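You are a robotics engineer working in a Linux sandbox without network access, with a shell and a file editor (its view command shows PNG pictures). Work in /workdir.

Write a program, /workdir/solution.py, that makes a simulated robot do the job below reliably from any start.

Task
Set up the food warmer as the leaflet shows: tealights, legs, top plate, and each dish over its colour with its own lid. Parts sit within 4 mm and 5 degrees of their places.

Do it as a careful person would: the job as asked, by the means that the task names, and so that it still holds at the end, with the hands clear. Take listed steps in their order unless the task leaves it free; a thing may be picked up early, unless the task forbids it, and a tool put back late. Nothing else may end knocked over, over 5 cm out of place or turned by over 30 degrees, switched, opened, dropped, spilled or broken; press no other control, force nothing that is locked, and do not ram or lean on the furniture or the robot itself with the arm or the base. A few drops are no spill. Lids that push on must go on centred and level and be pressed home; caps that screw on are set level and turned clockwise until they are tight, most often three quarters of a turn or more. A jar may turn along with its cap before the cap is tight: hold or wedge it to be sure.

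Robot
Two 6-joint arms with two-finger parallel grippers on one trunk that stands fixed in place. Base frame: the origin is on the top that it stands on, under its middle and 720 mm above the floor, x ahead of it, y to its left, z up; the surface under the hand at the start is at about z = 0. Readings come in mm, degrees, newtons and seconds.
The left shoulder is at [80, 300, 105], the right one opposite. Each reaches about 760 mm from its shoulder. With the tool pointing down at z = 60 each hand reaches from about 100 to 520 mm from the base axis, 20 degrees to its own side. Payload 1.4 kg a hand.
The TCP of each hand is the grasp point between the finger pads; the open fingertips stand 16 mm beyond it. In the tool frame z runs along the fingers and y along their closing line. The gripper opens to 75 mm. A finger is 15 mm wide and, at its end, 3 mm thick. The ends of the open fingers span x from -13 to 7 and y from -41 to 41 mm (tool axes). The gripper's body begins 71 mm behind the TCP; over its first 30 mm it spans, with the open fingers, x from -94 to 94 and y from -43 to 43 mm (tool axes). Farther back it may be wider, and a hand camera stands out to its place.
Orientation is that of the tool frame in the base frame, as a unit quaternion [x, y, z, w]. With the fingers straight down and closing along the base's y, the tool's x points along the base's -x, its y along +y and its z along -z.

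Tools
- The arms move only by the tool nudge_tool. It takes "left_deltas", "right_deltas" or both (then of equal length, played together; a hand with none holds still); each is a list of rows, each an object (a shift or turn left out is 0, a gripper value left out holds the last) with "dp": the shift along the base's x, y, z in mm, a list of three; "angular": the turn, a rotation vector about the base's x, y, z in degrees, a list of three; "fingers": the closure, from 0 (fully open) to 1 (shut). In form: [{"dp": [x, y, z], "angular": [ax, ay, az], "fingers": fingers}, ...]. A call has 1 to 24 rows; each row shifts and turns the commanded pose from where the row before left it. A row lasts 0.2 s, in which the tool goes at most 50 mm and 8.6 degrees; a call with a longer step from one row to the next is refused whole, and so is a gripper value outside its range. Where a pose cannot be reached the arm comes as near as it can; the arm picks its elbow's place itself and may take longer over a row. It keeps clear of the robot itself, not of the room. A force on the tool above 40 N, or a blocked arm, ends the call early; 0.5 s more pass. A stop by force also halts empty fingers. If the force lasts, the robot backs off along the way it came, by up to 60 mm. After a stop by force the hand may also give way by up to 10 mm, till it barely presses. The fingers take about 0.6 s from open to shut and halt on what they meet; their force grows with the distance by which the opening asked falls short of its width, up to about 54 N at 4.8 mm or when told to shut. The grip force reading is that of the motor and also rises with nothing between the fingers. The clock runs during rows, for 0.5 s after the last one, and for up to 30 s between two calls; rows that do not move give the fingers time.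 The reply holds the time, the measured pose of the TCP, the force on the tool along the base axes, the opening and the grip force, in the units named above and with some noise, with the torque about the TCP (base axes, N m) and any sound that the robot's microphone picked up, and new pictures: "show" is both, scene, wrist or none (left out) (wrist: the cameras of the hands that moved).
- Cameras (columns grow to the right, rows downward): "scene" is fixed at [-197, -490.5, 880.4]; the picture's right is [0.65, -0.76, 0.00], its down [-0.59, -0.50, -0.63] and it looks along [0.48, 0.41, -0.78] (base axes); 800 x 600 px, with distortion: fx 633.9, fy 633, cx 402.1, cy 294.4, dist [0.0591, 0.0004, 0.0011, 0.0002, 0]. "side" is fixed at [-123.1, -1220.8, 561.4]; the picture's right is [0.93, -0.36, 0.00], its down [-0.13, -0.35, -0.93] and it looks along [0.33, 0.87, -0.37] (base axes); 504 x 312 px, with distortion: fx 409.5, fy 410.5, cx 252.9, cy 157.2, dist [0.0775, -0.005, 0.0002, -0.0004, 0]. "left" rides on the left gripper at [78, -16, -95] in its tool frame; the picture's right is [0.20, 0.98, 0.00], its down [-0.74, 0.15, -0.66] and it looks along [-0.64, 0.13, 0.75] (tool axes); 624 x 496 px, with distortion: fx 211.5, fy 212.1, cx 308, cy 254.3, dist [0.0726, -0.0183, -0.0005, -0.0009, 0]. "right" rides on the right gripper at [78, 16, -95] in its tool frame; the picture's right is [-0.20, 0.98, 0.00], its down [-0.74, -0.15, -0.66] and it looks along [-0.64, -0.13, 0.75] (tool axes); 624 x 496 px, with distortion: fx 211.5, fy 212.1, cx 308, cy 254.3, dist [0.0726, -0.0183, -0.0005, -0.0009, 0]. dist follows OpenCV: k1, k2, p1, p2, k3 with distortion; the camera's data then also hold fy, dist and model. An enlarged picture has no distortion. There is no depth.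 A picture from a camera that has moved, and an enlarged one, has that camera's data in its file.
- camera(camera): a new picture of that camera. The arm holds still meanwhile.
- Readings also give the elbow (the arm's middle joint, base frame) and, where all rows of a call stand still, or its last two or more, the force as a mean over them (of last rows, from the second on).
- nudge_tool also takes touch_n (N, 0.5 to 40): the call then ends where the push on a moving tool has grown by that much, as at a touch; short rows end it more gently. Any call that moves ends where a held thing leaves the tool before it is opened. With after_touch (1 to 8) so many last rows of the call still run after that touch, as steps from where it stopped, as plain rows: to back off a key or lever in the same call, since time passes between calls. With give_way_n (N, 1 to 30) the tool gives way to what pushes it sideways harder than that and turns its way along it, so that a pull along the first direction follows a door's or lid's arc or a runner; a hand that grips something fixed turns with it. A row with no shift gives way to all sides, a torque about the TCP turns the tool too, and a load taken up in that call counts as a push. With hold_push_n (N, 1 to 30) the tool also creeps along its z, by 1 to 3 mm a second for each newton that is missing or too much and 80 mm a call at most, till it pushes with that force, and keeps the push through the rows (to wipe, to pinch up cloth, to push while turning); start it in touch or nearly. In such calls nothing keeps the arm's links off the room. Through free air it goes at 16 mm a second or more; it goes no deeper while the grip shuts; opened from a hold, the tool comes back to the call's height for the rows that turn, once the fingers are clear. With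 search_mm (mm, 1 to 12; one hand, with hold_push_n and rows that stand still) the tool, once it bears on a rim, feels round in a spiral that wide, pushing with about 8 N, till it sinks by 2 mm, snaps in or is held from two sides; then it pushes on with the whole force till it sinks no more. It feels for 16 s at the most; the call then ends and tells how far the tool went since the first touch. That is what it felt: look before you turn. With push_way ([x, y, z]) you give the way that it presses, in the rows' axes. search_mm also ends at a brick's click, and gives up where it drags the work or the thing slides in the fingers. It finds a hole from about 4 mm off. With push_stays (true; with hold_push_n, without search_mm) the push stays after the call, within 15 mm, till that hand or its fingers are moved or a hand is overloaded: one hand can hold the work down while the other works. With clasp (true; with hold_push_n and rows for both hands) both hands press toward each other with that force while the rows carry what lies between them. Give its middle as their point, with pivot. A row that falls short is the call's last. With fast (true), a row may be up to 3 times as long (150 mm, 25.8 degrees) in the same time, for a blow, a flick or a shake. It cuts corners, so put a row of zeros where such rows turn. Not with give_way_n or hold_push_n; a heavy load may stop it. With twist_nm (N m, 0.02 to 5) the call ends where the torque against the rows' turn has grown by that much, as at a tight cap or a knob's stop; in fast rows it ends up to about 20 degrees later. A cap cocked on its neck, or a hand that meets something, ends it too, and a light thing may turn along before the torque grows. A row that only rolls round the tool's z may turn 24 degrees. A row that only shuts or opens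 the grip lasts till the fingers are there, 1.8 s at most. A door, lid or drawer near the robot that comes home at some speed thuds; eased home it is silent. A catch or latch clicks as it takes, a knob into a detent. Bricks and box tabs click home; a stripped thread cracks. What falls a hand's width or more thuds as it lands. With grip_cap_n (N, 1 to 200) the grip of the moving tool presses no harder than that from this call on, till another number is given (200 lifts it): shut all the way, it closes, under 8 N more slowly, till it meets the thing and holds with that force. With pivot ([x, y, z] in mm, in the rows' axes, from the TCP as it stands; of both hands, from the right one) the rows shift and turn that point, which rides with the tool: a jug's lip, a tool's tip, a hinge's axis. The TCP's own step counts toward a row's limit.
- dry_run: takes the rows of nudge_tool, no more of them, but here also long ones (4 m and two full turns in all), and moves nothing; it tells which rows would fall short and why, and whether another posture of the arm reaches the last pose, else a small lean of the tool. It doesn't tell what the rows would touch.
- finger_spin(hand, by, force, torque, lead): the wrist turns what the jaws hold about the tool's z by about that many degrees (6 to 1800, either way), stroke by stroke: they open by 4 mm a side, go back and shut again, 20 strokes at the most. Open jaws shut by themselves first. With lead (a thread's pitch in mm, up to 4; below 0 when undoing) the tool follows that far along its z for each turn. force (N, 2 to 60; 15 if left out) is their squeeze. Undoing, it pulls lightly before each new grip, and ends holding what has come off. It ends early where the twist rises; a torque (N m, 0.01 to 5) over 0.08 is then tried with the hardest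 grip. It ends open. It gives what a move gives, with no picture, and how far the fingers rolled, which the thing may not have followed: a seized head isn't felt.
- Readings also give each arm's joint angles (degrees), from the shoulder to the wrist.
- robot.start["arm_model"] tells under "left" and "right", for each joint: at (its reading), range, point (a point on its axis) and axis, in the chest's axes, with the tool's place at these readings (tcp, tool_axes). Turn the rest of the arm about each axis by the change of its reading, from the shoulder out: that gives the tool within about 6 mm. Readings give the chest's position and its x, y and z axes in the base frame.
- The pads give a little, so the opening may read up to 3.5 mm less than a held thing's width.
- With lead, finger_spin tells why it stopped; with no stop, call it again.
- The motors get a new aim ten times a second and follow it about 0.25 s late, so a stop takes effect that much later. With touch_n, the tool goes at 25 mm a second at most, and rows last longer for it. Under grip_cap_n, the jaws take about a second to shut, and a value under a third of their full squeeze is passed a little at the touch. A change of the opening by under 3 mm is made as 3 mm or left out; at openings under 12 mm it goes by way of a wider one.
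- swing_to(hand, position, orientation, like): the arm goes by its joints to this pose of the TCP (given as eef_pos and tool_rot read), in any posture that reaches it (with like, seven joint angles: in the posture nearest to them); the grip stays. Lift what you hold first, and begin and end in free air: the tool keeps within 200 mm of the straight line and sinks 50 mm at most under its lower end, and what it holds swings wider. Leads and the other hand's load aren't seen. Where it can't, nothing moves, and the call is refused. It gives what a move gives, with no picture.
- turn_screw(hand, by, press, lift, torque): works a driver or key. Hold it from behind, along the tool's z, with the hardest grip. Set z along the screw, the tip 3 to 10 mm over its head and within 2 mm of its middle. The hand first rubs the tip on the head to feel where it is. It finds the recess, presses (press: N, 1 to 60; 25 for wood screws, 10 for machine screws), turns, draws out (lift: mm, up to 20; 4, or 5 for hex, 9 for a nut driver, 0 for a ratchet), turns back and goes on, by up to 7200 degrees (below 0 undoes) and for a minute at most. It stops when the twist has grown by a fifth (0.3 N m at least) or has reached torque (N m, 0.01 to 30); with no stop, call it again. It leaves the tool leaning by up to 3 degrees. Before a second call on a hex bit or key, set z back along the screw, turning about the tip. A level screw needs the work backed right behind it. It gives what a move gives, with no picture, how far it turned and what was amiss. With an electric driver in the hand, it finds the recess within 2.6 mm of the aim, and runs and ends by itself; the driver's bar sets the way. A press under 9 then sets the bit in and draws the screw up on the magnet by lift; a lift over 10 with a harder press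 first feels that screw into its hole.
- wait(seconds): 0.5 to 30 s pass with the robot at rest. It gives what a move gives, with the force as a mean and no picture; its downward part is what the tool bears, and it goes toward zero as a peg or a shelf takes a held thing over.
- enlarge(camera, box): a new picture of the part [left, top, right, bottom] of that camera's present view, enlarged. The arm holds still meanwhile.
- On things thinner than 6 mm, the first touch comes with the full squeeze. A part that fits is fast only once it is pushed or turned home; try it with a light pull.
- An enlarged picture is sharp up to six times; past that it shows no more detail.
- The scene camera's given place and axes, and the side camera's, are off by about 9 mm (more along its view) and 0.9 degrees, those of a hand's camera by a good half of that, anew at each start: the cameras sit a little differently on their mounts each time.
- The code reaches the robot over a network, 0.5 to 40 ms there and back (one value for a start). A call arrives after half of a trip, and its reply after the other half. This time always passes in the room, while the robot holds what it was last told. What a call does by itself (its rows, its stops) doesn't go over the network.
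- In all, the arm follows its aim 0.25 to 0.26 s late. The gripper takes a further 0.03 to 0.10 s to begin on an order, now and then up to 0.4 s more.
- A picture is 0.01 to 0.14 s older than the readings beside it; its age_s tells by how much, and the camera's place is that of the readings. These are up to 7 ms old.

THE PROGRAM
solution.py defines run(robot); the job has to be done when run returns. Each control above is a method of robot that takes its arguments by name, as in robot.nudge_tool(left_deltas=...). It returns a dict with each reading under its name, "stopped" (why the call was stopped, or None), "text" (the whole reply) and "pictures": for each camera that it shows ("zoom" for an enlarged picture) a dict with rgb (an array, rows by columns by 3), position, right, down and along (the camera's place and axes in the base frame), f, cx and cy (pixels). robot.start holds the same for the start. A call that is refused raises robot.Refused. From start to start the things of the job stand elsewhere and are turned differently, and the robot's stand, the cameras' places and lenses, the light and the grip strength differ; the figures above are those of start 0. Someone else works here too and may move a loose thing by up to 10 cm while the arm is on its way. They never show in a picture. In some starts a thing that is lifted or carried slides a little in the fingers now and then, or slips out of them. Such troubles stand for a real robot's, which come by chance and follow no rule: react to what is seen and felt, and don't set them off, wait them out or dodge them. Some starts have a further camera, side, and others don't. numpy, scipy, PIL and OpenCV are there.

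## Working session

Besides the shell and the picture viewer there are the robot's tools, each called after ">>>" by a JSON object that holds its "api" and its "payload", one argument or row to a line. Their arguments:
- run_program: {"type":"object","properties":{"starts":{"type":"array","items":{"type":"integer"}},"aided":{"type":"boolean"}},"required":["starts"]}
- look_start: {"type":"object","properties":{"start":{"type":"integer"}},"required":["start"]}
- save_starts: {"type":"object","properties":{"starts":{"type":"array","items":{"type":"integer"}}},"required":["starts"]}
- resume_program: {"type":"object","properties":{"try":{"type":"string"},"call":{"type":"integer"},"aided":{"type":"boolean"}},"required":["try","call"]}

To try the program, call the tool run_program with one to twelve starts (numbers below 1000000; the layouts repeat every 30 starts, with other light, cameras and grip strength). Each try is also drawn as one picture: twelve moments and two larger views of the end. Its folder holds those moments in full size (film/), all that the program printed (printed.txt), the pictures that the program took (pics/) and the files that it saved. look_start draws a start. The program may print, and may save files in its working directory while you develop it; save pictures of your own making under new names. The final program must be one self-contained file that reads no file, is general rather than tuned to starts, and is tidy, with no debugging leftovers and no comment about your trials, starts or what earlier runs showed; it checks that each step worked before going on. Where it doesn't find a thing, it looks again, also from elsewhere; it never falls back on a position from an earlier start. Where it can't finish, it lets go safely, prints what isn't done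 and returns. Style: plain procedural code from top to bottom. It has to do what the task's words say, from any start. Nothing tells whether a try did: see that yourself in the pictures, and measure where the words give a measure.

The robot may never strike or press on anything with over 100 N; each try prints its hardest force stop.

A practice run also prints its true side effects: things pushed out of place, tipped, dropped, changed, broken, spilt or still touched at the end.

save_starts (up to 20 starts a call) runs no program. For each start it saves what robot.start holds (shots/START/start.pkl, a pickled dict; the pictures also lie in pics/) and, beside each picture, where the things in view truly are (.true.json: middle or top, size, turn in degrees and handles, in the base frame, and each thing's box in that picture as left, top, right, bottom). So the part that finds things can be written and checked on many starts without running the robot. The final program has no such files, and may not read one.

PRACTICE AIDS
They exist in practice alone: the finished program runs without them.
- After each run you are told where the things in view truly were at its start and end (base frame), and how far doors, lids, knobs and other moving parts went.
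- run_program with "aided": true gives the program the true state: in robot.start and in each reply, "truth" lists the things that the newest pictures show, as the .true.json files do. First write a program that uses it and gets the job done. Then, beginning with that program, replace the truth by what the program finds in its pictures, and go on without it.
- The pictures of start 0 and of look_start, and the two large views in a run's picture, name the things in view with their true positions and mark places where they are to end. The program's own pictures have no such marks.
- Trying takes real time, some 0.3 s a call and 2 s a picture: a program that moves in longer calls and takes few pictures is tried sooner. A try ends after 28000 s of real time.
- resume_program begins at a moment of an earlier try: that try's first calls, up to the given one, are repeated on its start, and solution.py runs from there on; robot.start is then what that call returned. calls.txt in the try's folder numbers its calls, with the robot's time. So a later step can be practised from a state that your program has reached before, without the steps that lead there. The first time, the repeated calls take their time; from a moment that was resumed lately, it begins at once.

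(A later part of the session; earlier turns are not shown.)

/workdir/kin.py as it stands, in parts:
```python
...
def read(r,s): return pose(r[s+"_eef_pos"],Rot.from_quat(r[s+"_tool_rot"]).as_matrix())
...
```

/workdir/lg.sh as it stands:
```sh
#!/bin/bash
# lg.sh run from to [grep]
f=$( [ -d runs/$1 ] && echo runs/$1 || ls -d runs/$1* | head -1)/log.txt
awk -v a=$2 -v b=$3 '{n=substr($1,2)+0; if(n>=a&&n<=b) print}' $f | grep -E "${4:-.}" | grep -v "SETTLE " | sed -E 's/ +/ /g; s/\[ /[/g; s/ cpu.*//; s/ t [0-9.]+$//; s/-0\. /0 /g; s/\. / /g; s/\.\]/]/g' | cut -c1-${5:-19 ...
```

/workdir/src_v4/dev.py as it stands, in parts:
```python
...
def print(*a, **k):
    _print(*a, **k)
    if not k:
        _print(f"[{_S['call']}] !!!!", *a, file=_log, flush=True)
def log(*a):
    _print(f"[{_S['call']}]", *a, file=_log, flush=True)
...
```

>>> {"api": "run_program", "payload": {
  "starts": [31,39,42,37,17,26],
  "aided": true
}}

```text
start 31: the program ran to its end; ended at 1470 s after 998 calls; force stops 0; side effects: none; picture: runs/023_start31/film.png
truly, at the start (base frame, mm): warmer leg middle [441.0, 215.0, 53.0], turned 0.0 degrees; warmer leg middle [441.0, 338.0, 53.0], turned 0.0 degrees; top plate middle [406.0, -190.0, 40.0], turned -90.0 degrees; tealight middle [473.0, 40.0, 16.0], turned -90.0 degrees; red dish middle [221.0, 185.0, 27.0], turned -90.0 degrees; red dish lid middle [331.0, -450.0, 29.0], turned -90.0 degrees; tealight middle [473.0, 112.0, 16.0], turned -90.0 degrees; yellow dish middle [346.0, 205.0, 27.0], turned -90.0 degrees; yellow dish lid middle [445.0, -450.0, 29.0], turned -90.0 degrees; tealight middle [371.0, 325.0, 16.0], turned -90.0 degrees; green dish middle [271.0, 315.0, 27.0], turned -90.0 degrees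; green dish lid middle [217.0, -450.0, 29.0], turned -90.0 degrees; warmer base middle [241.0, -190.0, 21.0], turned -90.0 degrees; warmer parts board middle [331.0, -60.0, 10.0], turned -90.0 degrees; blue drying cloth middle [602.0, -497.0, 22.0], its own corners [[544.0, -388.0, 1.0], [603.0, -503.0, 1.0], [513.0, -625.0, 13.0], [666.0, -511.0, 1.0]], 18% lying open; food warmer leaflet middle [599.0, -60.0, 133.0], turned -90.0 degrees
truly, at the end (base frame, mm): warmer leg middle [242.0, -348.0, 67.0], turned -90.0 degrees; warmer leg middle [242.0, -32.0, 72.0], turned -90.0 degrees; top plate middle [405.0, -190.0, 40.0], turned -90.0 degrees; tealight middle [242.0, -288.0, 30.0], turned -160.0 degrees; red dish middle [221.0, 185.0, 27.0], turned -90.0 degrees; red dish lid middle [331.0, -450.0, 29.0], turned -90.0 degrees; tealight middle [241.0, -190.0, 30.0], turned -97.0 degrees; yellow dish middle [346.0, 205.0, 27.0], turned -90.0 degrees; yellow dish lid middle [445.0, -450.0, 29.0], turned -90.0 degrees; tealight middle [241.0, -91.0, 30.0], turned 114.0 degrees; green dish middle [271.0, 315.0, 27.0], turned -90.0 degrees; green dish lid middle [217.0, -450.0, 29.0], turned -90.0 degrees; warmer base middle [241.0, -190.0, 21.0], turned -90.0 degrees; blue drying cloth middle [602.0, -497.0, 22.0], its own corners [[544.0, -388.0, 1.0], [603.0, -503.0, 1.0], [513.0, -625.0, 13.0], [666.0, -511.0, 1.0]], 18% lying open; warmer parts board middle [331.0, -60.0, 10.0], turned -90.0 degrees
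Setback: the leg 2 slid in the fingers and has been put back.
Setback: something is in the hand's way.
Setback: something is in the hand's way.
Setback: something is in the hand's way.
Setback: something is in the hand's way.
Setback: something is in the hand's way.
Setback: something is in the hand's way.
Setback: something is in the hand's way.
Setback: something is in the hand's way.
Setback: something is in the hand's way.
Setback: something is in the hand's way.
Setback: something is in the hand's way.
Setback: something is in the hand's way.
Setback: giving up on the plate.
Not in place: plate, red dish, yellow dish, green dish, red lid, yellow lid, green lid

start 39: the program ran to its end; ended at 1063 s after 678 calls; force stops 0; side effects: none; picture: runs/023_start39/film.png
truly, at the start (base frame, mm): warmer leg middle [441.0, 215.0, 53.0], turned 0.0 degrees; warmer leg middle [441.0, 338.0, 53.0], turned 0.0 degrees; top plate middle [406.0, -190.0, 40.0], turned -90.0 degrees; tealight middle [473.0, 40.0, 16.0], turned -90.0 degrees; red dish middle [221.0, 185.0, 27.0], turned -90.0 degrees; red dish lid middle [331.0, -450.0, 29.0], turned -90.0 degrees; tealight middle [473.0, 112.0, 16.0], turned -90.0 degrees; yellow dish middle [346.0, 205.0, 27.0], turned -90.0 degrees; yellow dish lid middle [445.0, -450.0, 29.0], turned -90.0 degrees; tealight middle [371.0, 325.0, 16.0], turned -90.0 degrees; green dish middle [271.0, 315.0, 27.0], turned -90.0 degrees; green dish lid middle [217.0, -450.0, 29.0], turned -90.0 degrees; warmer base middle [241.0, -190.0, 21.0], turned -90.0 degrees; warmer parts board middle [331.0, -60.0, 10.0], turned -90.0 degrees; blue drying cloth middle [602.0, -497.0, 22.0], its own corners [[544.0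, -388.0, 1.0], [603.0, -503.0, 1.0], [513.0, -625.0, 13.0], [666.0, -511.0, 1.0]], 18% lying open; food warmer leaflet middle [599.0, -60.0, 133.0], turned -90.0 degrees
truly, at the end (base frame, mm): warmer leg middle [241.0, -348.0, 66.0], turned -90.0 degrees; warmer leg middle [242.0, -32.0, 66.0], turned -90.0 degrees; top plate middle [240.0, -190.0, 117.0], turned -90.0 degrees; tealight middle [240.0, -288.0, 30.0], turned 131.0 degrees; red dish middle [239.0, -91.0, 86.0], turned -166.0 degrees; red dish lid middle [239.0, -91.0, 119.0], turned -36.0 degrees; tealight middle [241.0, -191.0, 30.0], turned -97.0 degrees; yellow dish middle [241.0, -191.0, 86.0], turned -119.0 degrees; yellow dish lid middle [241.0, -189.0, 119.0], turned -58.0 degrees; tealight middle [241.0, -91.0, 30.0], turned 108.0 degrees; green dish middle [239.0, -289.0, 86.0], turned -147.0 degrees; green dish lid middle [239.0, -289.0, 119.0], turned -58.0 degrees; warmer base middle [241.0, -190.0, 21.0], turned -90.0 degrees; warmer parts board middle [331.0, -60.0, 10.0], turned -90.0 degrees; blue drying cloth middle [602.0, -497.0, 22.0], its own corners [[544.0, -388.0, 1.0], [603.0, -503.0, 1.0], [513.0, -625.0, 13.0], [666.0, -511.0, 1.0]], 18% lying open
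Setback: the leg 1 has shifted in the fingers.
Setback: the leg 1 isn't where it was.
The food warmer is set up.

start 42: the program ran to its end; ended at 1102 s after 724 calls; force stops 0; side effects: none; picture: runs/023_start42/film.png
truly, at the start (base frame, mm): warmer leg middle [441.0, 215.0, 53.0], turned 0.0 degrees; warmer leg middle [441.0, 338.0, 53.0], turned 0.0 degrees; top plate middle [406.0, -190.0, 40.0], turned -90.0 degrees; tealight middle [473.0, 40.0, 16.0], turned -90.0 degrees; red dish middle [221.0, 185.0, 27.0], turned -90.0 degrees; red dish lid middle [331.0, -450.0, 29.0], turned -90.0 degrees; tealight middle [473.0, 112.0, 16.0], turned -90.0 degrees; yellow dish middle [346.0, 205.0, 27.0], turned -90.0 degrees; yellow dish lid middle [445.0, -450.0, 29.0], turned -90.0 degrees; tealight middle [371.0, 325.0, 16.0], turned -90.0 degrees; green dish middle [271.0, 315.0, 27.0], turned -90.0 degrees; green dish lid middle [217.0, -450.0, 29.0], turned -90.0 degrees; warmer base middle [241.0, -190.0, 21.0], turned -90.0 degrees; warmer parts board middle [331.0, -60.0, 10.0], turned -90.0 degrees; blue drying cloth middle [602.0, -497.0, 22.0], its own corners [[544.0, -388.0, 1.0], [603.0, -503.0, 1.0], [513.0, -625.0, 13.0], [666.0, -511.0, 1.0]], 18% lying open; food warmer leaflet middle [599.0, -60.0, 133.0], turned -90.0 degrees
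truly, at the end (base frame, mm): warmer leg middle [241.0, -348.0, 66.0], turned -90.0 degrees; warmer leg middle [241.0, -32.0, 66.0], turned 90.0 degrees; top plate middle [241.0, -191.0, 117.0], turned -90.0 degrees; tealight middle [240.0, -288.0, 30.0], turned 119.0 degrees; red dish middle [240.0, -93.0, 86.0], turned -54.0 degrees; red dish lid middle [240.0, -95.0, 119.0], turned -24.0 degrees; tealight middle [241.0, -191.0, 30.0], turned -92.0 degrees; yellow dish middle [240.0, -192.0, 86.0], turned -131.0 degrees; yellow dish lid middle [241.0, -190.0, 119.0], turned 11.0 degrees; tealight middle [241.0, -92.0, 30.0], turned 113.0 degrees; green dish middle [240.0, -290.0, 86.0], turned -138.0 degrees; green dish lid middle [241.0, -290.0, 119.0], turned -55.0 degrees; warmer base middle [241.0, -190.0, 21.0], turned -90.0 degrees; blue drying cloth middle [602.0, -497.0, 22.0], its own corners [[544.0, -388.0, 1.0], [603.0, -503.0, 1.0], [513.0, -625.0, 13.0], [666.0, -511.0, 1.0]], 18% lying open; warmer parts board middle [331.0, -60.0, 10.0], turned -90.0 degrees
The food warmer is set up.

start 37: the program ran to its end; ended at 1172 s after 732 calls; force stops 0; side effects: none; picture: runs/023_start37/film.png
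truly, at the start (base frame, mm): warmer leg middle [441.0, 215.0, 53.0], turned 0.0 degrees; warmer leg middle [441.0, 338.0, 53.0], turned 0.0 degrees; top plate middle [406.0, -190.0, 40.0], turned -90.0 degrees; tealight middle [473.0, 40.0, 16.0], turned -90.0 degrees; red dish middle [221.0, 185.0, 27.0], turned -90.0 degrees; red dish lid middle [331.0, -450.0, 29.0], turned -90.0 degrees; tealight middle [473.0, 112.0, 16.0], turned -90.0 degrees; yellow dish middle [346.0, 205.0, 27.0], turned -90.0 degrees; yellow dish lid middle [445.0, -450.0, 29.0], turned -90.0 degrees; tealight middle [371.0, 325.0, 16.0], turned -90.0 degrees; green dish middle [271.0, 315.0, 27.0], turned -90.0 degrees; green dish lid middle [217.0, -450.0, 29.0], turned -90.0 degrees; warmer base middle [241.0, -190.0, 21.0], turned -90.0 degrees; warmer parts board middle [331.0, -60.0, 10.0], turned -90.0 degrees; food warmer leaflet middle [605.0, -73.0, 133.0], turned -89.0 degrees; blue drying cloth middle [602.0, -497.0, 22.0], its own corners [[544.0, -388.0, 1.0], [603.0, -503.0, 1.0], [513.0, -625.0, 13.0], [666.0, -511.0, 1.0]], 18% lying open
truly, at the end (base frame, mm): warmer leg middle [241.0, -348.0, 66.0], turned -90.0 degrees; warmer leg middle [241.0, -32.0, 66.0], turned 90.0 degrees; top plate middle [241.0, -190.0, 117.0], turned -90.0 degrees; tealight middle [241.0, -288.0, 30.0], turned 138.0 degrees; red dish middle [241.0, -90.0, 86.0], turned -56.0 degrees; red dish lid middle [241.0, -90.0, 119.0], turned -30.0 degrees; tealight middle [241.0, -190.0, 30.0], turned -92.0 degrees; yellow dish middle [242.0, -190.0, 86.0], turned -127.0 degrees; yellow dish lid middle [241.0, -190.0, 119.0], turned -45.0 degrees; tealight middle [241.0, -92.0, 30.0],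 turned 113.0 degrees; green dish middle [239.0, -290.0, 86.0], turned -138.0 degrees; green dish lid middle [240.0, -289.0, 119.0], turned -48.0 degrees; warmer base middle [241.0, -190.0, 21.0], turned -90.0 degrees; warmer parts board middle [331.0, -60.0, 10.0], turned -90.0 degrees; blue drying cloth middle [602.0, -497.0, 22.0], its own corners [[544.0, -388.0, 1.0], [603.0, -503.0, 1.0], [513.0, -625.0, 13.0], [666.0, -511.0, 1.0]], 18% lying open
Setback: the tealight 3 has been moved.
Setback: the yellow lid slipped out of the right hand.
The food warmer is set up.

start 17: the program ran to its end; ended at 1047 s after 692 calls; force stops 0; side effects: none; picture: runs/023_start17/film.png
truly, at the start (base frame, mm): warmer leg middle [441.0, 215.0, 53.0], turned 0.0 degrees; warmer leg middle [441.0, 338.0, 53.0], turned 0.0 degrees; top plate middle [406.0, -190.0, 40.0], turned -90.0 degrees; tealight middle [473.0, 40.0, 16.0], turned -90.0 degrees; red dish middle [221.0, 185.0, 27.0], turned -90.0 degrees; red dish lid middle [331.0, -450.0, 29.0], turned -90.0 degrees; tealight middle [473.0, 112.0, 16.0], turned -90.0 degrees; yellow dish middle [346.0, 205.0, 27.0], turned -90.0 degrees; yellow dish lid middle [445.0, -450.0, 29.0], turned -90.0 degrees; tealight middle [371.0, 325.0, 16.0], turned -90.0 degrees; green dish middle [271.0, 315.0, 27.0], turned -90.0 degrees; green dish lid middle [217.0, -450.0, 29.0], turned -90.0 degrees; warmer base middle [241.0, -190.0, 21.0], turned -90.0 degrees; warmer parts board middle [331.0, -60.0, 10.0], turned -90.0 degrees; blue drying cloth middle [602.0, -497.0, 22.0], its own corners [[544.0, -388.0, 1.0], [603.0, -503.0, 1.0], [513.0, -625.0, 13.0], [666.0, -511.0, 1.0]], 18% lying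 open; food warmer leaflet middle [599.0, -60.0, 133.0], turned -90.0 degrees
truly, at the end (base frame, mm): warmer leg middle [241.0, -348.0, 66.0], turned -90.0 degrees; warmer leg middle [241.0, -32.0, 66.0], turned -90.0 degrees; top plate middle [240.0, -191.0, 117.0], turned -90.0 degrees; tealight middle [241.0, -288.0, 30.0], turned 133.0 degrees; red dish middle [241.0, -94.0, 86.0], turned -134.0 degrees; red dish lid middle [240.0, -93.0, 119.0], turned -35.0 degrees; tealight middle [241.0, -191.0, 30.0], turned -62.0 degrees; yellow dish middle [239.0, -192.0, 86.0], turned -120.0 degrees; yellow dish lid middle [241.0, -190.0, 119.0], turned -59.0 degrees; tealight middle [242.0, -92.0, 30.0], turned 104.0 degrees; green dish middle [240.0, -289.0, 86.0], turned -155.0 degrees; green dish lid middle [241.0, -288.0, 119.0], turned -48.0 degrees; warmer base middle [241.0, -190.0, 21.0], turned -90.0 degrees; warmer parts board middle [331.0, -60.0, 10.0], turned -90.0 degrees; blue drying cloth middle [602.0, -497.0, 22.0], its own corners [[544.0, -388.0, 1.0], [603.0, -503.0, 1.0], [513.0, -625.0, 13.0], [666.0, -511.0, 1.0]], 18% lying open
Setback: the plate slipped out of the right hand.
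Setback: the red dish slid in the fingers and has been put back.
The food warmer is set up.

start 26: the program ran to its end; ended at 1043 s after 660 calls; force stops 0; side effects: none; picture: runs/023_start26/film.png
truly, at the start (base frame, mm): warmer leg middle [441.0, 215.0, 53.0], turned 0.0 degrees; warmer leg middle [441.0, 338.0, 53.0], turned 0.0 degrees; top plate middle [406.0, -190.0, 40.0], turned -90.0 degrees; tealight middle [473.0, 40.0, 16.0], turned -90.0 degrees; red dish middle [221.0, 185.0, 27.0], turned -90.0 degrees; red dish lid middle [331.0, -450.0, 29.0], turned -90.0 degrees; tealight middle [473.0, 112.0, 16.0], turned -90.0 degrees; yellow dish middle [346.0, 205.0, 27.0], turned -90.0 degrees; yellow dish lid middle [445.0, -450.0, 29.0], turned -90.0 degrees; tealight middle [371.0, 325.0, 16.0], turned -90.0 degrees; green dish middle [271.0, 315.0, 27.0], turned -90.0 degrees; green dish lid middle [217.0, -450.0, 29.0], turned -90.0 degrees; warmer base middle [241.0, -190.0, 21.0], turned -90.0 degrees; warmer parts board middle [331.0, -60.0, 10.0], turned -90.0 degrees; blue drying cloth middle [602.0, -497.0, 22.0], its own corners [[544.0, -388.0, 1.0], [603.0, -503.0, 1.0], [513.0, -625.0, 13.0], [666.0, -511.0, 1.0]], 18% lying open; food warmer leaflet middle [599.0, -60.0, 133.0], turned -90.0 degrees
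truly, at the end (base frame, mm): warmer leg middle [240.0, -348.0, 66.0], turned -90.0 degrees; warmer leg middle [241.0, -32.0, 66.0], turned -90.0 degrees; top plate middle [240.0, -190.0, 117.0], turned -90.0 degrees; tealight middle [241.0, -288.0, 30.0], turned -176.0 degrees; red dish middle [240.0, -91.0, 86.0], turned -54.0 degrees; red dish lid middle [239.0, -91.0, 119.0], turned -25.0 degrees; tealight middle [241.0, -190.0, 30.0], turned -120.0 degrees; yellow dish middle [241.0, -190.0, 86.0], turned -138.0 degrees; yellow dish lid middle [241.0, -191.0, 119.0], turned 12.0 degrees; tealight middle [241.0, -93.0, 30.0], turned 113.0 degrees; green dish middle [239.0, -289.0, 86.0], turned -145.0 degrees; green dish lid middle [240.0, -289.0, 119.0], turned -66.0 degrees; warmer base middle [241.0, -190.0, 21.0], turned -90.0 degrees; blue drying cloth middle [602.0, -497.0, 22.0], its own corners [[544.0, -388.0, 1.0], [603.0, -503.0, 1.0], [513.0, -625.0, 13.0], [666.0, -511.0, 1.0]], 18% lying open; warmer parts board middle [331.0, -60.0, 10.0], turned -90.0 degrees
Setback: the green lid slipped out of the right hand.
The food warmer is set up.
```

```bash
cd /workdir; ./lg.sh 023_start31 0 1000 'PICK|PUT_DOWN|LET_GO|LAY|!!!!|INSTALLED|SEARCH' 170 | sed -n 14,50p
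```

```text
[168] INSTALLED tealight 2
[168] PICK tealight 1 left at [367.3 325.2 29.5] lean 0 roll 85
[182] PUT_DOWN tealight 1 seat [237.4 -92.5 21.9] yaw 0.1 tilt 0.0
[199] LET_GO tealight 1 [236.6 -91.5 28.4] yaw -66.2 tilt 11.1 left at [234.9 -87.2 49.8] lean 10 roll -1
[202] INSTALLED tealight 1
[202] PICK leg 2 left at [437.8 215.4 58 ] lean 0 roll -77
[213] LAY_DOWN leg 2
[219] LET_GO leg 2 [439.5 221 3.3] yaw 90.1 tilt 4.6 left at [436.6 218.7 58.7] lean 1 roll -78
[222] !!!! Setback: the leg 2 slid in the fingers and has been put back.
[222] PICK leg 2 left at [439.6 221.3 53.2] lean 0 roll -78
[233] PUT_DOWN leg 2 spot [217.5 59.8 8 ] yaw 90.0 tilt 0.0
[246] LET_GO leg 2 [217.9 60.9 8.3] yaw 90.0 tilt 0.0 left at [216.9 64 53.5] lean 4 roll -35
[249] PICK leg 2 right at [217.8 60.5 58 ] lean 0 roll 22
[264] PUT_DOWN leg 2 seat [237.1 -348.1 22 ] yaw -0.1 tilt 0.0
[282] LET_GO leg 2 [237.9 -348.2 22.1] yaw -0.0 tilt 0.3 right at [238.8 -347.3 72 ] lean 1 roll 15
[285] INSTALLED leg 2
[285] PICK leg 1 left at [438.2 338.6 58 ] lean 0 roll 84
[296] PUT_DOWN leg 1 seat [237.5 -32.2 21.9] yaw 0.1 tilt 0.0
[328] LET_GO leg 1 [236.5 -32.1 29.1] yaw 0.3 tilt 0.2 left at [236.6 -34.2 83.1] lean 4 roll 61
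[331] INSTALLED leg 1
[331] PICK plate left at [402.8 -18.6 56 ] lean 22 roll 47; right at [402.8 -362.6 56.6] lean 10 roll 11
[350] PUT_DOWN plate seat [237.3 -190.2 96.9] yaw 0.4 tilt 0.0
[357] !!!! Setback: something is in the hand's way.
[357] PUT_DOWN plate spot [402.3 -190.5 20 ] yaw -0.0 tilt 0.0
[389] LET_GO plate [403.7 -191.1 20.9] yaw -0.0 tilt 0.5 left at [404.2 -19 57.5] lean 22 roll 47; right at [404.2 -361.9 56.2] lean 12 roll 12
[393] PICK plate left at [404.4 -19.4 56 ] lean 22 roll 46; right at [402.7 -363.4 56.5] lean 10 roll 11
[413] PUT_DOWN plate seat [237.3 -190.2 96.9] yaw 0.4 tilt 0.0
[420] !!!! Setback: something is in the hand's way.
[420] PUT_DOWN plate spot [402.3 -190.5 20 ] yaw -0.0 tilt 0.0
[449] LET_GO plate [402.1 -191 20.8] yaw -0.3 tilt 0.6 left at [401.7 -19.2 54.9] lean 22 roll 47; right at [400.3 -361.1 56.7] lean 10 roll 11
[453] PICK plate left at [403.8 -19.2 56 ] lean 22 roll 46; right at [400.2 -363.1 56.6] lean 8 roll 10
[476] PUT_DOWN plate seat [237.4 -190.2 96.9] yaw 0.4 tilt 0.0
[483] !!!! Setback: something is in the hand's way.
[483] PUT_DOWN plate spot [402.3 -190.5 20 ] yaw -0.0 tilt 0.0
[503] LET_GO plate [402 -190.9 20.2] yaw -0.3 tilt 0.3 left at [403.1 -18.4 55.9] lean 22 roll 47; right at [401.8 -362.8 56.6] lean 9 roll 10
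[507] PICK plate left at [402.7 -19.1 56 ] lean 22 roll 46; right at [400.8 -363.1 56.5] lean 10 roll 11
[529] PUT_DOWN plate seat [237.4 -190.1 96.9] yaw 0.4 tilt 0.0
```

```bash
cd /workdir; ./lg.sh 023_start31 285 357 '.' 200 | grep -v 'locate cam' | cut -c1-190
```

```text
[285] refit leg 2 slack 0.7/1.0 support 0.89 change [0.2 0.2 0.1 0 0.4 0 ]
[285] look base [237.6 -190.2 7.9] yaw 0.1 tilt 0.1 change [0 0.1 0 0 0 0 ] TRUE [241.0, -190.0] foot 8.0 yaw -90.0 tilt 0
[285] look leg 2 [238.1 -348 22 ] yaw 0.0 tilt 0.4 change [0.2 0.2 0.1 0 0.4 0 ] TRUE [242.0, -348.0] foot 22.0 yaw -90.0 tilt 0
[285] seated? leg 2 True [0.4 0 0 ]
[285] INSTALLED leg 2
[285] MOVE_ON leg 1
[285] PICK leg 1 left at [438.2 338.6 58 ] lean 0 roll 84
[286] .r n15 cmd [-25.7 -82.8 43.7 0.1 0.4 -40.2] got [-27.2 -82.1 45.5 0.1 -0.2 -39.8] at [217 -431.2 160 ] F [-1.1 0.5 -0.3] op 32.4 g 0.1
[287] .l n3 cmd [0 0 0 0 0 0] got [0 0 0.1 0 0 0 ] at [262.5 335.1 163 ] F [0 -0.4 -0.5] op 31.7 g 0.0
[288] .l n24 cmd [172.5 5.3 -35.5 -1.7 -0.5 76.7] got [170.6 4.7 -34.5 -2.1 -0.6 76.8] at [433.1 339.8 128.5] F [2.9 2.3 1.5] op 31.7 g 0.0
[289] .l n2 cmd [7.5 -0.4 -1.5 -0.1 0 3.3] got [7.9 -1 -1.1 0 -0.2 3.2] at [441 338.8 127.4] F [-2.4 -1.2 -0.5] op 31.7 g 0.2
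[290] .l n2 cmd [1.8 1.2 -1.5 0.2 0.4 -0.1] got [1.2 0.9 -1.1 0 0.3 0 ] at [442.2 339.7 126.3] F [-1.4 0.4 -0.9] op 31.7 g 0.1
[291] look leg 1 [438 338 8] yaw 89.9 tilt 0.0 change [-0.3 -0.6 0 0 0 -0.2] TRUE [441.0, 338.0] foot 8.0 yaw 0.0 tilt 0
[292] .l n3 cmd [-0.1 -0.5 -8.3 0.4 0.3 -0.4] got [0.5 -1.5 -8.2 0.4 0.4 0 ] at [442.7 338.2 118.1] F [1.2 -0.1 0.2] op 31.7 g 0.0
[292] settled [0 1.2 -0.5 0.2 0 -0.5]
[293] .l n12 cmd [0.3 1.3 -60.5 0.2 0 -0.5] got [0.5 1.8 -60.3 0.4 -0.1 -0.5] at [443.2 340 57.8] F [0.7 -0.2 0.6] op 31.7 g 0.1
[293] settled [-0.2 -0.5 -0.2 -0.2 0.1 0 ]
[294] .l n3 cmd [0 0 0 0 0 0] got [0.1 0.4 -1.2 -0.1 0.1 -0.2] at [443.3 340.4 56.6] F [1.1 1 0.5] op 13.4 g 28.6
[295] .l n5 cmd [0 0.4 18.8 -0.1 0.1 -0.2] got [-1.6 -0.3 12.5 -0.3 0.7 0 ] at [441.7 340.1 69.1] F [0.5 0.2 -1 ] op 13.4 g 29.0
[296] refit leg 1 slack 0.7/1.6 support 0.71 change [0.3 0 -0.1 -0.4 0 -0.1]
[296] refit leg 1 slack 2.0/1.8 support 0.85 change [-1.5 -2.5 4.8 -3.4 0.3 0.5]
[296] refit leg 1 slack 3.0/2.4 support 0.76 change [0.1 -0.1 -1.1 -0.7 0 0 ]
[296] refit leg 1 slack 7.0/4.5 support 0.76 change [0.1 -0.4 -1.2 -0.9 -0.1 0.1]
[296] look leg 1 [434.6 334.7 14.8] yaw 90.5 tilt 3.8 change [-1.2 -2.8 -5.8 -3.4 0.3 0.6] TRUE [440.0, 338.0] foot 20.0 yaw 0.0 tilt 1
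[296] PUT_DOWN leg 1 seat [237.5 -32.2 21.9] yaw 0.1 tilt 0.0
[297] .l n24 cmd [-159 -351.8 29.9 1.5 -1.6 -79.9] got [-157.8 -350 35.3 2.2 -1.8 -79.8] at [283.9 -9.9 104.4] F [-5 4.6 -2.7] op 13.4 g 29.0
[298] .l n4 cmd [-44.5 -27.7 -0.2 0 -0.4 -10.4] got [-45.8 -28.8 -1.4 0 -0.5 -10.7] at [238.1 -38.7 103 ] F [-0.4 0.4 -1.7] op 13.4 g 29.0
[299] .l n2 cmd [1.6 -0.5 -6.6 -0.7 -0.3 0.1] got [1.8 -1.3 -5.8 -0.8 -0.5 0.2] at [239.9 -40 97.2] F [2.9 -4.8 1.4] op 13.4 g 28.6
[300] refit leg 1 slack 0.7/1.7 support 0.89 change [0 0 0 -0.1 -0.2 0.4]
[300] look base [237.5 -190.3 7.9] yaw -0.0 tilt 0.1 change [-0.1 -0.1 0 0 0 -0.1] TRUE [241.0, -190.0] foot 8.0 yaw -90.0 tilt 0
[300] look leg 1 [236.4 -33.4 40.9] yaw 0.3 tilt 0.9 change [-1.4 -0.3 -1.9 0.8 -0.2 0.1] TRUE [241.0, -35.0] foot 41.0 yaw -91.0 tilt 4
[301] .l n2 cmd [1.8 0.9 -4 -0.8 0.2 -0.2] got [1.8 1.3 -6.1 -0.4 0.2 -0.6] at [241.7 -38.7 91.1] F [0.4 -1.9 -1.2] op 13.4 g 29.3
[302] .l n2 cmd [-0.3 0.2 1.2 0 0 0 ] got [0 0.1 0.4 -0.1 -0.1 0 ] at [241.7 -38.6 91.5] F [-0.2 -1.2 -0.6] op 13.4 g 29.2
[302] settled [-0.2 0.4 0.8 -0.2 0.3 0.3]
[303] .l n2 cmd [-0.1 0.3 -2 0 0 0 ] got [1.1 0.1 -0.2 -0.1 0 0 ] at [242.8 -38.5 91.3] F [1 -2 -0.1] op 13.4 g 28.6
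[304] .l n2 cmd [-0.9 0.2 -2 0 0 0 ] got [-1.4 1.6 -4 0.3 0.1 0 ] at [241.4 -36.9 87.3] F [1.8 -2.2 -0.4] op 13.4 g 29.0
[305] .l n2 cmd [0 0 -2 0 0 0] got [0.1 -0.6 -1 -0.1 0 0 ] at [241.5 -37.5 86.3] F [-0.1 -2.4 -0.6] op 13.4 g 29.3
[306] .l n2 cmd [0 0 -2 0 0 0] got [0.3 0.1 -2.1 -0.1 0 0 ] at [241.8 -37.4 84.2] F [0.3 -0.7 -0.1] op 13.4 g 28.8
[307] .l n2 cmd [0 0 -2 0 0 0] got [-0.5 -0.1 -0.2 -0.1 -0.2 0 ] at [241.3 -37.5 84 ] F [1 -2.6 1.2] op 13.4 g 29.1
[308] .l n2 cmd [0 0 -2 0 0 0] got [0.1 0 -0.1 0 0 0 ] at [241.4 -37.5 83.9] F [1.5 -1.6 0.9] op 13.4 g 28.9
[309] .l n2 cmd [0 0 -2 0 0 0] got [0 0 -0.1 -0.2 0 0 ] at [241.4 -37.5 83.8] F [1.2 -2 3.1] op 13.4 g 29.1
[310] .l n2 cmd [0 0 -2 0 0 0] got [-0.2 0.1 -0.3 0 -0.1 0 ] at [241.2 -37.4 83.5] F [0.2 -1.2 2.7] op 13.4 g 28.6
[311] .l n3 cmd [0 0 6 0 0 0] got [0 0.2 0.5 0 0 0 ] at [241.2 -37.2 84 ] F [-1.2 1.9 -1.1] op 13.4 g 28.6
[312] .l n4 cmd [0.8 -0.1 14.8 -0.2 0.3 0.3] got [0.7 0.8 11.6 0.1 0.5 0.2] at [241.9 -36.4 95.6] F [0.4 1.1 -1.3] op 13.4 g 29.0
[313] refit leg 1 slack 0.7/1.7 support 0.84 change [-0.2 0.5 0.2 0 0.3 0 ]
[313] look base [237.6 -190.3 7.9] yaw -0.0 tilt 0.1 change [0.1 0.1 0 0 0 0 ] TRUE [241.0, -190.0] foot 8.0 yaw -90.0 tilt 0
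[313] look leg 1 [238 -30.4 38.8] yaw -0.1 tilt 0.2 change [0 0.2 -0.3 -0.1 0.2 0 ] TRUE [243.0, -32.0] foot 40.0 yaw -91.0 tilt 3
[314] .l n2 cmd [-0.5 -2.1 -2.9 0.2 -0.1 0.1] got [-0.7 -1.9 0 -0.2 0 0 ] at [241.2 -38.3 95.6] F [-3.5 5.2 -3.6] op 13.4 g 28.8
[315] .l n2 cmd [0.4 0.2 -2.9 0 0 0 ] got [1.4 -0.7 -1.3 -0.3 -0.2 0.1] at [242.6 -39 94.3] F [2 -2.2 2.2] op 13.4 g 28.4
[316] .l n2 cmd [-1.2 0.5 -1.6 0.7 0.1 0 ] got [-1.1 1.4 -3 1 0.4 0.4] at [241.5 -37.6 91.3] F [-0.6 1.4 -1.9] op 13.4 g 29.2
[317] .l n2 cmd [0.2 -1.1 1.3 0 0 0 ] got [0.9 -0.8 1.2 0 0 0 ] at [242.4 -38.4 92.5] F [-0.5 1.5 -1.6] op 13.4 g 28.8
[318] .l n2 cmd [-0.7 -0.3 0 0 0 0 ] got [-0.3 -0.8 0.2 0 0 0 ] at [242.1 -39.2 92.7] F [-0.8 1.2 -2 ] op 13.4 g 28.7
[318] settled [-0.7 0.7 -0.1 -0.3 -0.3 -0.4]
[319] .l n2 cmd [-0.5 0.5 -2 0 0 0 ] got [-0.5 0.2 -1.1 0 0 0.1] at [241.6 -39 91.6] F [0.2 -0.5 -1.3] op 13.4 g 28.5
[320] .l n2 cmd [-0.1 0.4 -2 0 0 0 ] got [0 -1.3 -1.3 -0.1 0 0 ] at [241.6 -40.3 90.3] F [-0.5 0.8 -1.3] op 13.4 g 28.4
[321] .l n2 cmd [0 0 -2 0 0 0] got [0.3 -0.2 -0.8 -0.1 -0.1 -0.1] at [241.9 -40.5 89.5] F [0.6 -0.7 -0.1] op 13.4 g 29.1
[322] .l n2 cmd [0 0 -2 0 0 0] got [-1.5 1.7 -4.2 0.5 0.2 0 ] at [240.4 -38.8 85.3] F [1.1 -0.1 -0.3] op 13.4 g 28.8
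[323] .l n2 cmd [0 0 -2 0 0 0] got [-0.2 0.3 -1.2 0 0 0 ] at [240.2 -38.5 84.1] F [-0.3 0 0.5] op 13.4 g 29.0
[324] .l n2 cmd [0 0 -2 0 0 0] got [-0.2 -0.1 -0.1 -0.1 -0.1 0 ] at [240 -38.6 84 ] F [1.4 -1.7 3.3] op 13.4 g 28.6
[325] .l n2 cmd [0 0 -2 0 0 0] got [-0.1 0.3 -0.3 -0.3 -0.1 0 ] at [239.9 -38.3 83.7] F [1.4 -0.1 3.4] op 13.4 g 28.1
[326] .l n2 cmd [0 0 -2 0 0 0] got [-0.7 -0.3 -0.3 0 -0.3 -0.1] at [239.2 -38.6 83.4] F [0.4 -1 3.4] op 13.4 g 29.2
[327] .l n2 cmd [0 0 -2 0 0 0] got [-0.2 -0.1 0.1 0 -0.1 0 ] at [239 -38.7 83.5] F [3.4 -3.5 4.8] op 13.4 g 28.9
[328] .l n4 cmd [0 0 6.8 0 0 0 ] got [1.1 0.3 2.3 0 0.1 0.1] at [240.1 -38.4 85.8] F [-0.9 3.6 -0.1] op 13.4 g 28.9
[328] LET_GO leg 1 [236.5 -32.1 29.1] yaw 0.3 tilt 0.2 left at [236.6 -34.2 83.1] lean 4 roll 61
[329] .l n3 cmd [0 0 0 0 0 0] got [-0.7 -0.4 0.1 0 0.1 -0.1] at [239.4 -38.8 85.9] F [-1.1 2.9 -0.5] op 31.4 g 0.1
[330] .l n10 cmd [-2.2 -0.3 49.4 -0.2 -0.3 -0.1] got [-0.3 -1.2 47.2 -0.1 -0.1 0 ] at [239.1 -40 133.1] F [-0.8 1.5 -0.7] op 31.4 g 0.1
[331] refit leg 1 slack 0.7/1.0 support 0.43 change [-0.4 0.2 -0.1 -0.5 -1.2 0.2]
[331] refit leg 1 slack 2.5/3.0 support 0.42 change [-0.6 0.1 -1 -0.9 -0.7 0 ]
[331] refit leg 1 slack 8.0/8.0 support 0.55 change [4.9 -3.2 7.2 -1.9 -8 -0.9]
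[331] look base [237.6 -190.4 7.9] yaw -0.0 tilt 0.1 change [0 -0.1 0 0 0 0 ] TRUE [241.0, -190.0] foot 8.0 yaw -90.0 tilt 0
[331] look leg 1 [236.1 -31.9 21.8] yaw 0.5 tilt 1.3 change [-0.4 0.2 -0.1 -0.5 -1.2 0.2] TRUE [240.0, -32.0] foot 22.0 yaw -90.0 tilt 8
[331] seated? leg 1 True [1.6 0 0.5]
[331] INSTALLED leg 1
[331] MOVE_ON plate
[331] PICK plate left at [402.8 -18.6 56 ] lean 22 roll 47; right at [402.8 -362.6 56.6] lean 10 roll 11
[332] .l n24 cmd [83.7 233.5 18.3 0.9 1.7 5.9] got [82.6 233.6 16.9 1.4 1.4 5.7] at [321.7 193.6 150 ] F [2.1 -0.8 2.6] op 31.4 g 0.1
[333] .l n19 cmd [-62 139.9 12.7 -0.2 1.6 4.6] got [-60.8 139.6 13.4 -0.3 1.9 4.7] at [260.9 333.2 163.4] F [0.9 0.5 0.2] op 31.4 g 0.2
[334] .l n3 cmd [0 0 0 0 0 0] got [-0.1 0.4 -0.1 -0.3 0 0 ] at [260.8 333.6 163.3] F [-0.2 -0.6 -0.3] op 35.5 g 0.1
[334] .r n3 cmd [0 0 0 0 0 0] got [0.2 0 0 0 -0.1 0.1] at [217.6 -431.8 160.5] F [0.4 -0.4 0.5] op 35.5 g 0.1
[335] .l n24 cmd [138.8 -171.2 -44.6 -9.3 -9.9 -5.1] got [136.6 -170.2 -42.9 -9.1 -9.6 -4.5] at [397.4 163.4 120.4] F [-2.3 1 -0.3] op 35.5 g 0.0
[336] .l n16 cmd [7 -183.2 -18.6 -8.2 -3.2 -3.4] got [9.7 -184.2 -18 -8.6 -3.6 -3.4] at [407.1 -20.8 102.4] F [0.9 -0.7 1.6] op 35.5 g 0.1
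[337] .l n3 cmd [-0.3 -0.5 -12.4 0.5 0 -0.3] got [-2.6 -1 -13.2 0.5 0.1 -0.2] at [404.5 -21.8 89.2] F [0.8 -0.9 0.6] op 35.5 g 0.0
[338] .r n22 cmd [189.9 68.4 -68.5 -7.8 -4.8 40.1] got [188.7 69.3 -69.1 -8 -4.6 39.5] at [406.2 -362.5 91.4] F [-2.1 -0.2 -0.4] op 35.5 g 0.1
[339] .r n2 cmd [0.7 -0.3 -6.1 0 -0.4 0.5] got [1.7 -0.5 -6.7 0 -0.3 0.4] at [407.9 -363 84.7] F [1.6 -0.7 0.6] op 35.5 g 0.1
[341] look plate [403 -190.7 20 ] yaw -0.0 tilt 0.0 change [0.2 -0.1 0 0 0 0 ] TRUE [406.0, -190.0] foot 20.0 yaw -90.0 tilt 0
[342] .l n3 cmd [-0.7 -2 -6.6 0.1 -0.1 0.2] got [0.7 -2.7 -4.4 -0.2 -0.1 0 ] at [405.1 -24.5 84.7] F [-0.4 -0.6 0.7] op 35.5 g 0.1
[342] .r n3 cmd [0.6 0.6 -6 -0.1 -0.3 0.2] got [1.5 -0.4 -4.3 0 -0.4 0.4] at [409.4 -363.4 80.4] F [4.6 -1.6 1.4] op 35.5 g 0.1
[343] .l n2 cmd [1 1.2 0 0 0 0 ] got [0.4 1.1 -0.8 0.1 0 0.1] at [405.5 -23.4 83.9] F [0.7 -0.2 1 ] op 35.5 g 0.1
[343] .r n2 cmd [-1.9 1.2 0 0 0 0 ] got [-1.8 0.5 -2.1 0.1 0.5 0.1] at [407.6 -362.9 78.3] F [1.4 0 0.3] op 35.5 g 0.0
[343] settled [0.6 0.1 -0.5 0.2 -0.1 0 ] [-0.1 0.7 1 -0.1 -0.3 -0.1]
[344] .l n6 cmd [0.7 0 -24.5 0.2 -0.1 0 ] got [-1 1 -24.1 0.3 -0.3 -0.2] at [404.5 -22.4 59.8] F [-4 2.9 -0.1] op 35.5 g 0.0
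[344] .r n6 cmd [0.1 0.7 -23 -0.1 -0.3 -0.1] got [-1 0.5 -20.5 -0.1 -0.7 -0.1] at [406.6 -362.4 57.8] F [0.6 0.4 0.3] op 35.5 g 0.1
[345] .l n2 cmd [1.7 -1 0 0 0 0 ] got [1.6 -0.6 -2.2 0.1 0.1 0.1] at [406.1 -23 57.6] F [-1.4 0.6 -0.2] op 35.5 g 0.1
[345] .r n2 cmd [1 0.2 -2.4 0 0 0 ] got [1.1 0.4 -0.9 0 -0.2 0 ] at [407.7 -362 56.9] F [-0.2 -0.5 0.5] op 35.5 g 0.1
[346] .l n2 cmd [0.1 -0.4 1.8 0 0 0 ] got [0.9 -0.4 2.6 -0.1 -0.1 -0.1] at [407 -23.4 60.2] F [-1.6 0.4 -0.1] op 35.5 g 0.0
[346] .r n2 cmd [0 -0.2 -1.5 0 0 0 ] got [0.1 -0.5 -1.6 0 0 0 ] at [407.8 -362.5 55.3] F [0.4 -0.1 1 ] op 35.5 g 0.1
[346] settled [-0.8 0 -0.8 -0.1 0.2 0.1] [-0.1 0.3 0.1 0 0.6 -0.1]
[347] .l n3 cmd [0 0 0 0 0 0] got [0.4 0.2 -0.4 0.1 0.1 0.5] at [407.4 -23.2 59.8] F [0.6 0.1 0.1] op 7.7 g 51.3
[347] .r n3 cmd [0 0 0 0 0 0] got [0.2 -0.6 -0.8 -0.4 -0.1 0.1] at [408 -363.1 54.5] F [0.7 -0.2 1.5] op 7.7 g 51.2
[348] .l n5 cmd [0.3 0.3 19.6 0.1 0.1 0.5] got [-2.1 2 14.8 0.8 1 0.2] at [405.3 -21.2 74.6] F [-1.8 1.5 -2 ] op 7.7 g 50.7
[348] .r n5 cmd [0.1 -0.6 19.2 -0.4 -0.1 0.1] got [-2.1 2.1 11.5 0.2 1 0 ] at [405.9 -361 66 ] F [-0.9 -0.2 -1.9] op 7.7 g 51.3
[350] refit plate slack 0.7/1.0 support 0.73 change [0.1 -0.9 -0.2 0 0 -0.3]
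[350] refit plate slack 2.5/3.0 support 0.73 change [0.1 -0.9 -0.2 0 -0.2 -0.3]
[350] refit plate slack 8.0/8.0 support 0.75 change [0.4 -0.9 0.1 0.1 -1 -0.3]
[350] look plate [400.3 -189.2 33 ] yaw -0.2 tilt 1.2 change [0 -0.8 -0.2 0.1 0 -0.3] TRUE [403.0, -189.0] foot 30.0 yaw -90.0 tilt 1
[350] PUT_DOWN plate seat [237.3 -190.2 96.9] yaw 0.4 tilt 0.0
[351] .l n13 cmd [-168.7 0.1 90.3 -0.1 0.2 0.8] got [-166.4 1.8 90.1 0.8 0.2 0.9] at [238.9 -19.4 164.7] F [0.9 -0.7 -1.2] op 7.7 g 51.2
[351] .r n13 cmd [-164.3 1.4 91 -0.5 0 0.6] got [-160.7 1.2 93 -0.9 -0.2 0.6] at [245.2 -359.8 159 ] F [0.3 -0.2 -0.3] op 7.7 g 51.5
[352] .l n2 cmd [-0.3 -3.6 -4.6 -1.7 -0.9 -0.2] got [-1 -2.6 -2.5 -1.2 -0.9 -0.2] at [237.9 -22 162.2] F [0.6 -0.6 1.7] op 7.7 g 50.8
[352] .r n2 cmd [-1.6 -1.9 -3.4 0.2 -0.8 0 ] got [-2.4 -2.2 -2.7 0 -1.2 -0.3] at [242.8 -362 156.3] F [2.9 -0.3 1 ] op 7.7 g 51.4
[354] refit plate slack 0.7/1.0 support 0.60 change [-0.7 0.1 0.2 0.1 -0.8 0.1]
[354] refit plate slack 2.5/3.0 support 0.60 change [-0.8 0.1 0.4 0.1 -0.6 0.1]
[354] refit plate slack 8.0/8.0 support 0.60 change [-0.8 0.1 0.4 0.1 -0.7 0.1]
[354] look plate [235.3 -189.1 121.5] yaw 0.6 tilt 1.0 change [-1.4 0.5 0.1 0.1 -0.8 0.2] TRUE [239.0, -189.0] foot 120.0 yaw -90.0 tilt 1
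[355] .l n2 cmd [2.7 0.2 -2.4 0.2 1 -0.2] got [2 0.3 -0.1 -0.5 0.1 -0.1] at [239.9 -21.7 162.1] F [-0.4 0.4 -0.3] op 7.7 g 50.9
[355] .r n2 cmd [1.2 -1.2 -2.1 -0.4 0.6 -0.5] got [-0.1 -0.2 -0.4 -0.2 0.3 0 ] at [242.7 -362.2 155.9] F [-0.8 0.4 -0.1] op 7.7 g 50.8
[356] .l n2 cmd [1.3 -1.1 -3 0 0 0 ] got [1.2 -0.8 0.1 -0.4 0.1 0.1] at [241.1 -22.5 162.2] F [-1.1 1.6 1.6] op 7.7 g 50.7
[356] .r n2 cmd [2.2 -0.7 -2.4 0 0 0 ] got [1.5 -1.1 -2 0 0.1 0 ] at [244.2 -363.3 153.9] F [-1 0.1 0 ] op 7.7 g 51.5
[357] .l n4 cmd [-1.6 1.5 13.4 -0.5 -0.7 0.2] got [-1 0.1 5.2 0 0 -0.1] at [240.1 -22.4 167.4] F [-1 2.1 -2 ] op 7.7 g 50.9
[357] .r n4 cmd [-2.8 0.3 8.8 0.1 -0.5 0.2] got [-1.2 0.4 4.8 0 0 -0.1] at [243 -362.9 158.7] F [0.3 0.9 -2.1] op 7.7 g 50.9
[357] !!!! Setback: something is in the hand's way.
[357] PUT_DOWN plate spot [402.3 -190.5 20 ] yaw -0.0 tilt 0.0
```

```bash
cd /workdir; cat > t33.py <<'EOF'
import re,glob,os,sys,numpy as np
from collections import defaultdict
S=defaultdict(list)
for d in sorted(sum([glob.glob('runs/'+p+'*') for p in sys.argv[1:]],[])):
    if not os.path.exists(d+'/log.txt'): continue
    L=open(d+'/log.txt').read().split('\n');cur=None;where=''
    for l in L:
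        m=re.match(r'\[(\d+)\] PUT_DOWN (.*?) (seat|spot)',l)
        if m: where=m.group(3)
        m=re.match(r'\[(\d+)\] LET_GO (.*?) \[',l)
        if m: cur=m.group(2);sup=[];continue
        if cur:
            m=re.match(r'\[(\d+)\] +refit (.*?) slack \S+ support (\S+)',l)
            if m and m.group(2)==cur: sup.append(float(m.group(3)))
            m=re.match(r'\[(\d+)\] +look (.*?) \[.*?(tilt \d+)? cpu',l)
            if m and m.group(2)==cur:
                k=[w for w in('tealight','leg','plate','dish','lid') if w in cur][0]
                S[k,where].append((sup[0] if sup else -1,sup,d[5:],m.group(1),m.group(3)));cur=None
for k,v in sorted(S.items()):
    a=np.array([x[0] for x in v]);print(k,len(a),np.percentile(a,[0,5,25,50]).round(2))
    for x in sorted(v)[:4]: print('    ',x[1:])
EOF
python3 t33.py 020 022 023
```

```text
('dish', 'seat') 81 [0.62 0.79 0.87 0.91]
     ([0.62, 0.95], '023_start17', '399', 'tilt 0')
     ([0.73, 0.75, 0.74], '020_start20', '434', 'tilt 0')
     ([0.76, 0.76, 0.88], '022_start36', '454', 'tilt 0')
     ([0.79, 0.77, 0.85], '020_start17', '476', 'tilt 0')
('dish', 'spot') 54 [0.84 0.89 0.96 0.97]
     ([0.84], '022_start34', '511', 'tilt 0')
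     ([0.86], '023_start17', '539', 'tilt 0')
     ([0.88], '022_start38', '508', 'tilt 0')
     ([0.9], '022_start35', '512', 'tilt 0')
('leg', 'seat') 58 [0.34 0.77 0.87 0.9 ]
     ([0.34, 0.36, 0.37], '023_start39', '265', 'tilt 0')
     ([0.43, 0.42, 0.55], '023_start31', '331', 'tilt 8')
     ([0.74, 0.74, 0.87], '023_start31', '222', 'tilt 0')
     ([0.77, 0.83, 0.86], '020_start18', '261', 'tilt 0')
('leg', 'spot') 35 [0.71 0.73 0.79 0.82]
     ([0.71, 0.71, 0.7], '020_start16', '237', 'tilt 0')
     ([0.71, 0.73, 0.76], '023_start31', '249', 'tilt 0')
     ([0.74, 0.81, 0.77], '023_start37', '326', 'tilt 0')
     ([0.76, 0.77, 0.78], '022_start35', '229', 'tilt 0')
('lid', 'seat') 78 [0.58 0.71 0.89 0.95]
     ([0.58, 0.62, 0.75], '023_start17', '640', 'tilt 0')
     ([0.62, 0.63, 0.57], '020_start25', '958', 'tilt 0')
     ([0.63, 0.73, 0.74], '020_start23', '569', 'tilt 0')
     ([0.64, 0.64, 0.64], '020_start20', '562', 'tilt 0')
('plate', 'seat') 27 [0.66 0.67 0.68 0.7 ]
     ([0.66, 0.66, 0.67], '020_start21', '380', 'tilt 0')
     ([0.67, 0.66, 0.66], '022_start34', '363', 'tilt 0')
     ([0.67, 0.66, 0.67], '023_start42', '432', 'tilt 0')
     ([0.68, 0.67, 0.67], '020_start22', '372', 'tilt 0')
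('plate', 'spot') 12 [0.79 0.8  0.8  0.82]
     ([0.79, 0.79, 0.79], '023_start31', '634', 'tilt 0')
     ([0.8], '023_start31', '393', 'tilt 0')
     ([0.8], '023_start31', '453', 'tilt 0')
     ([0.8], '023_start31', '507', 'tilt 0')
('tealight', 'seat') 92 [0.53 0.82 1.   1.  ]
     ([0.53, 1.0], '020_start16', '151', 'tilt 7')
     ([0.55, 1.0], '022_start37', '129', 'tilt 8')
     ([0.57, 1.0], '022_start30', '204', 'tilt 5')
     ([0.57, 1.0], '022_start31', '177', 'tilt 6')
('tealight', 'spot') 60 [0.87 0.93 1.   1.  ]
     ([0.87], '023_start39', '51', 'tilt 0')
     ([0.92], '022_start37', '59', 'tilt 0')
     ([0.92], '022_start38', '62', 'tilt 0')
     ([0.93], '020_start25', '52', 'tilt 0')
```

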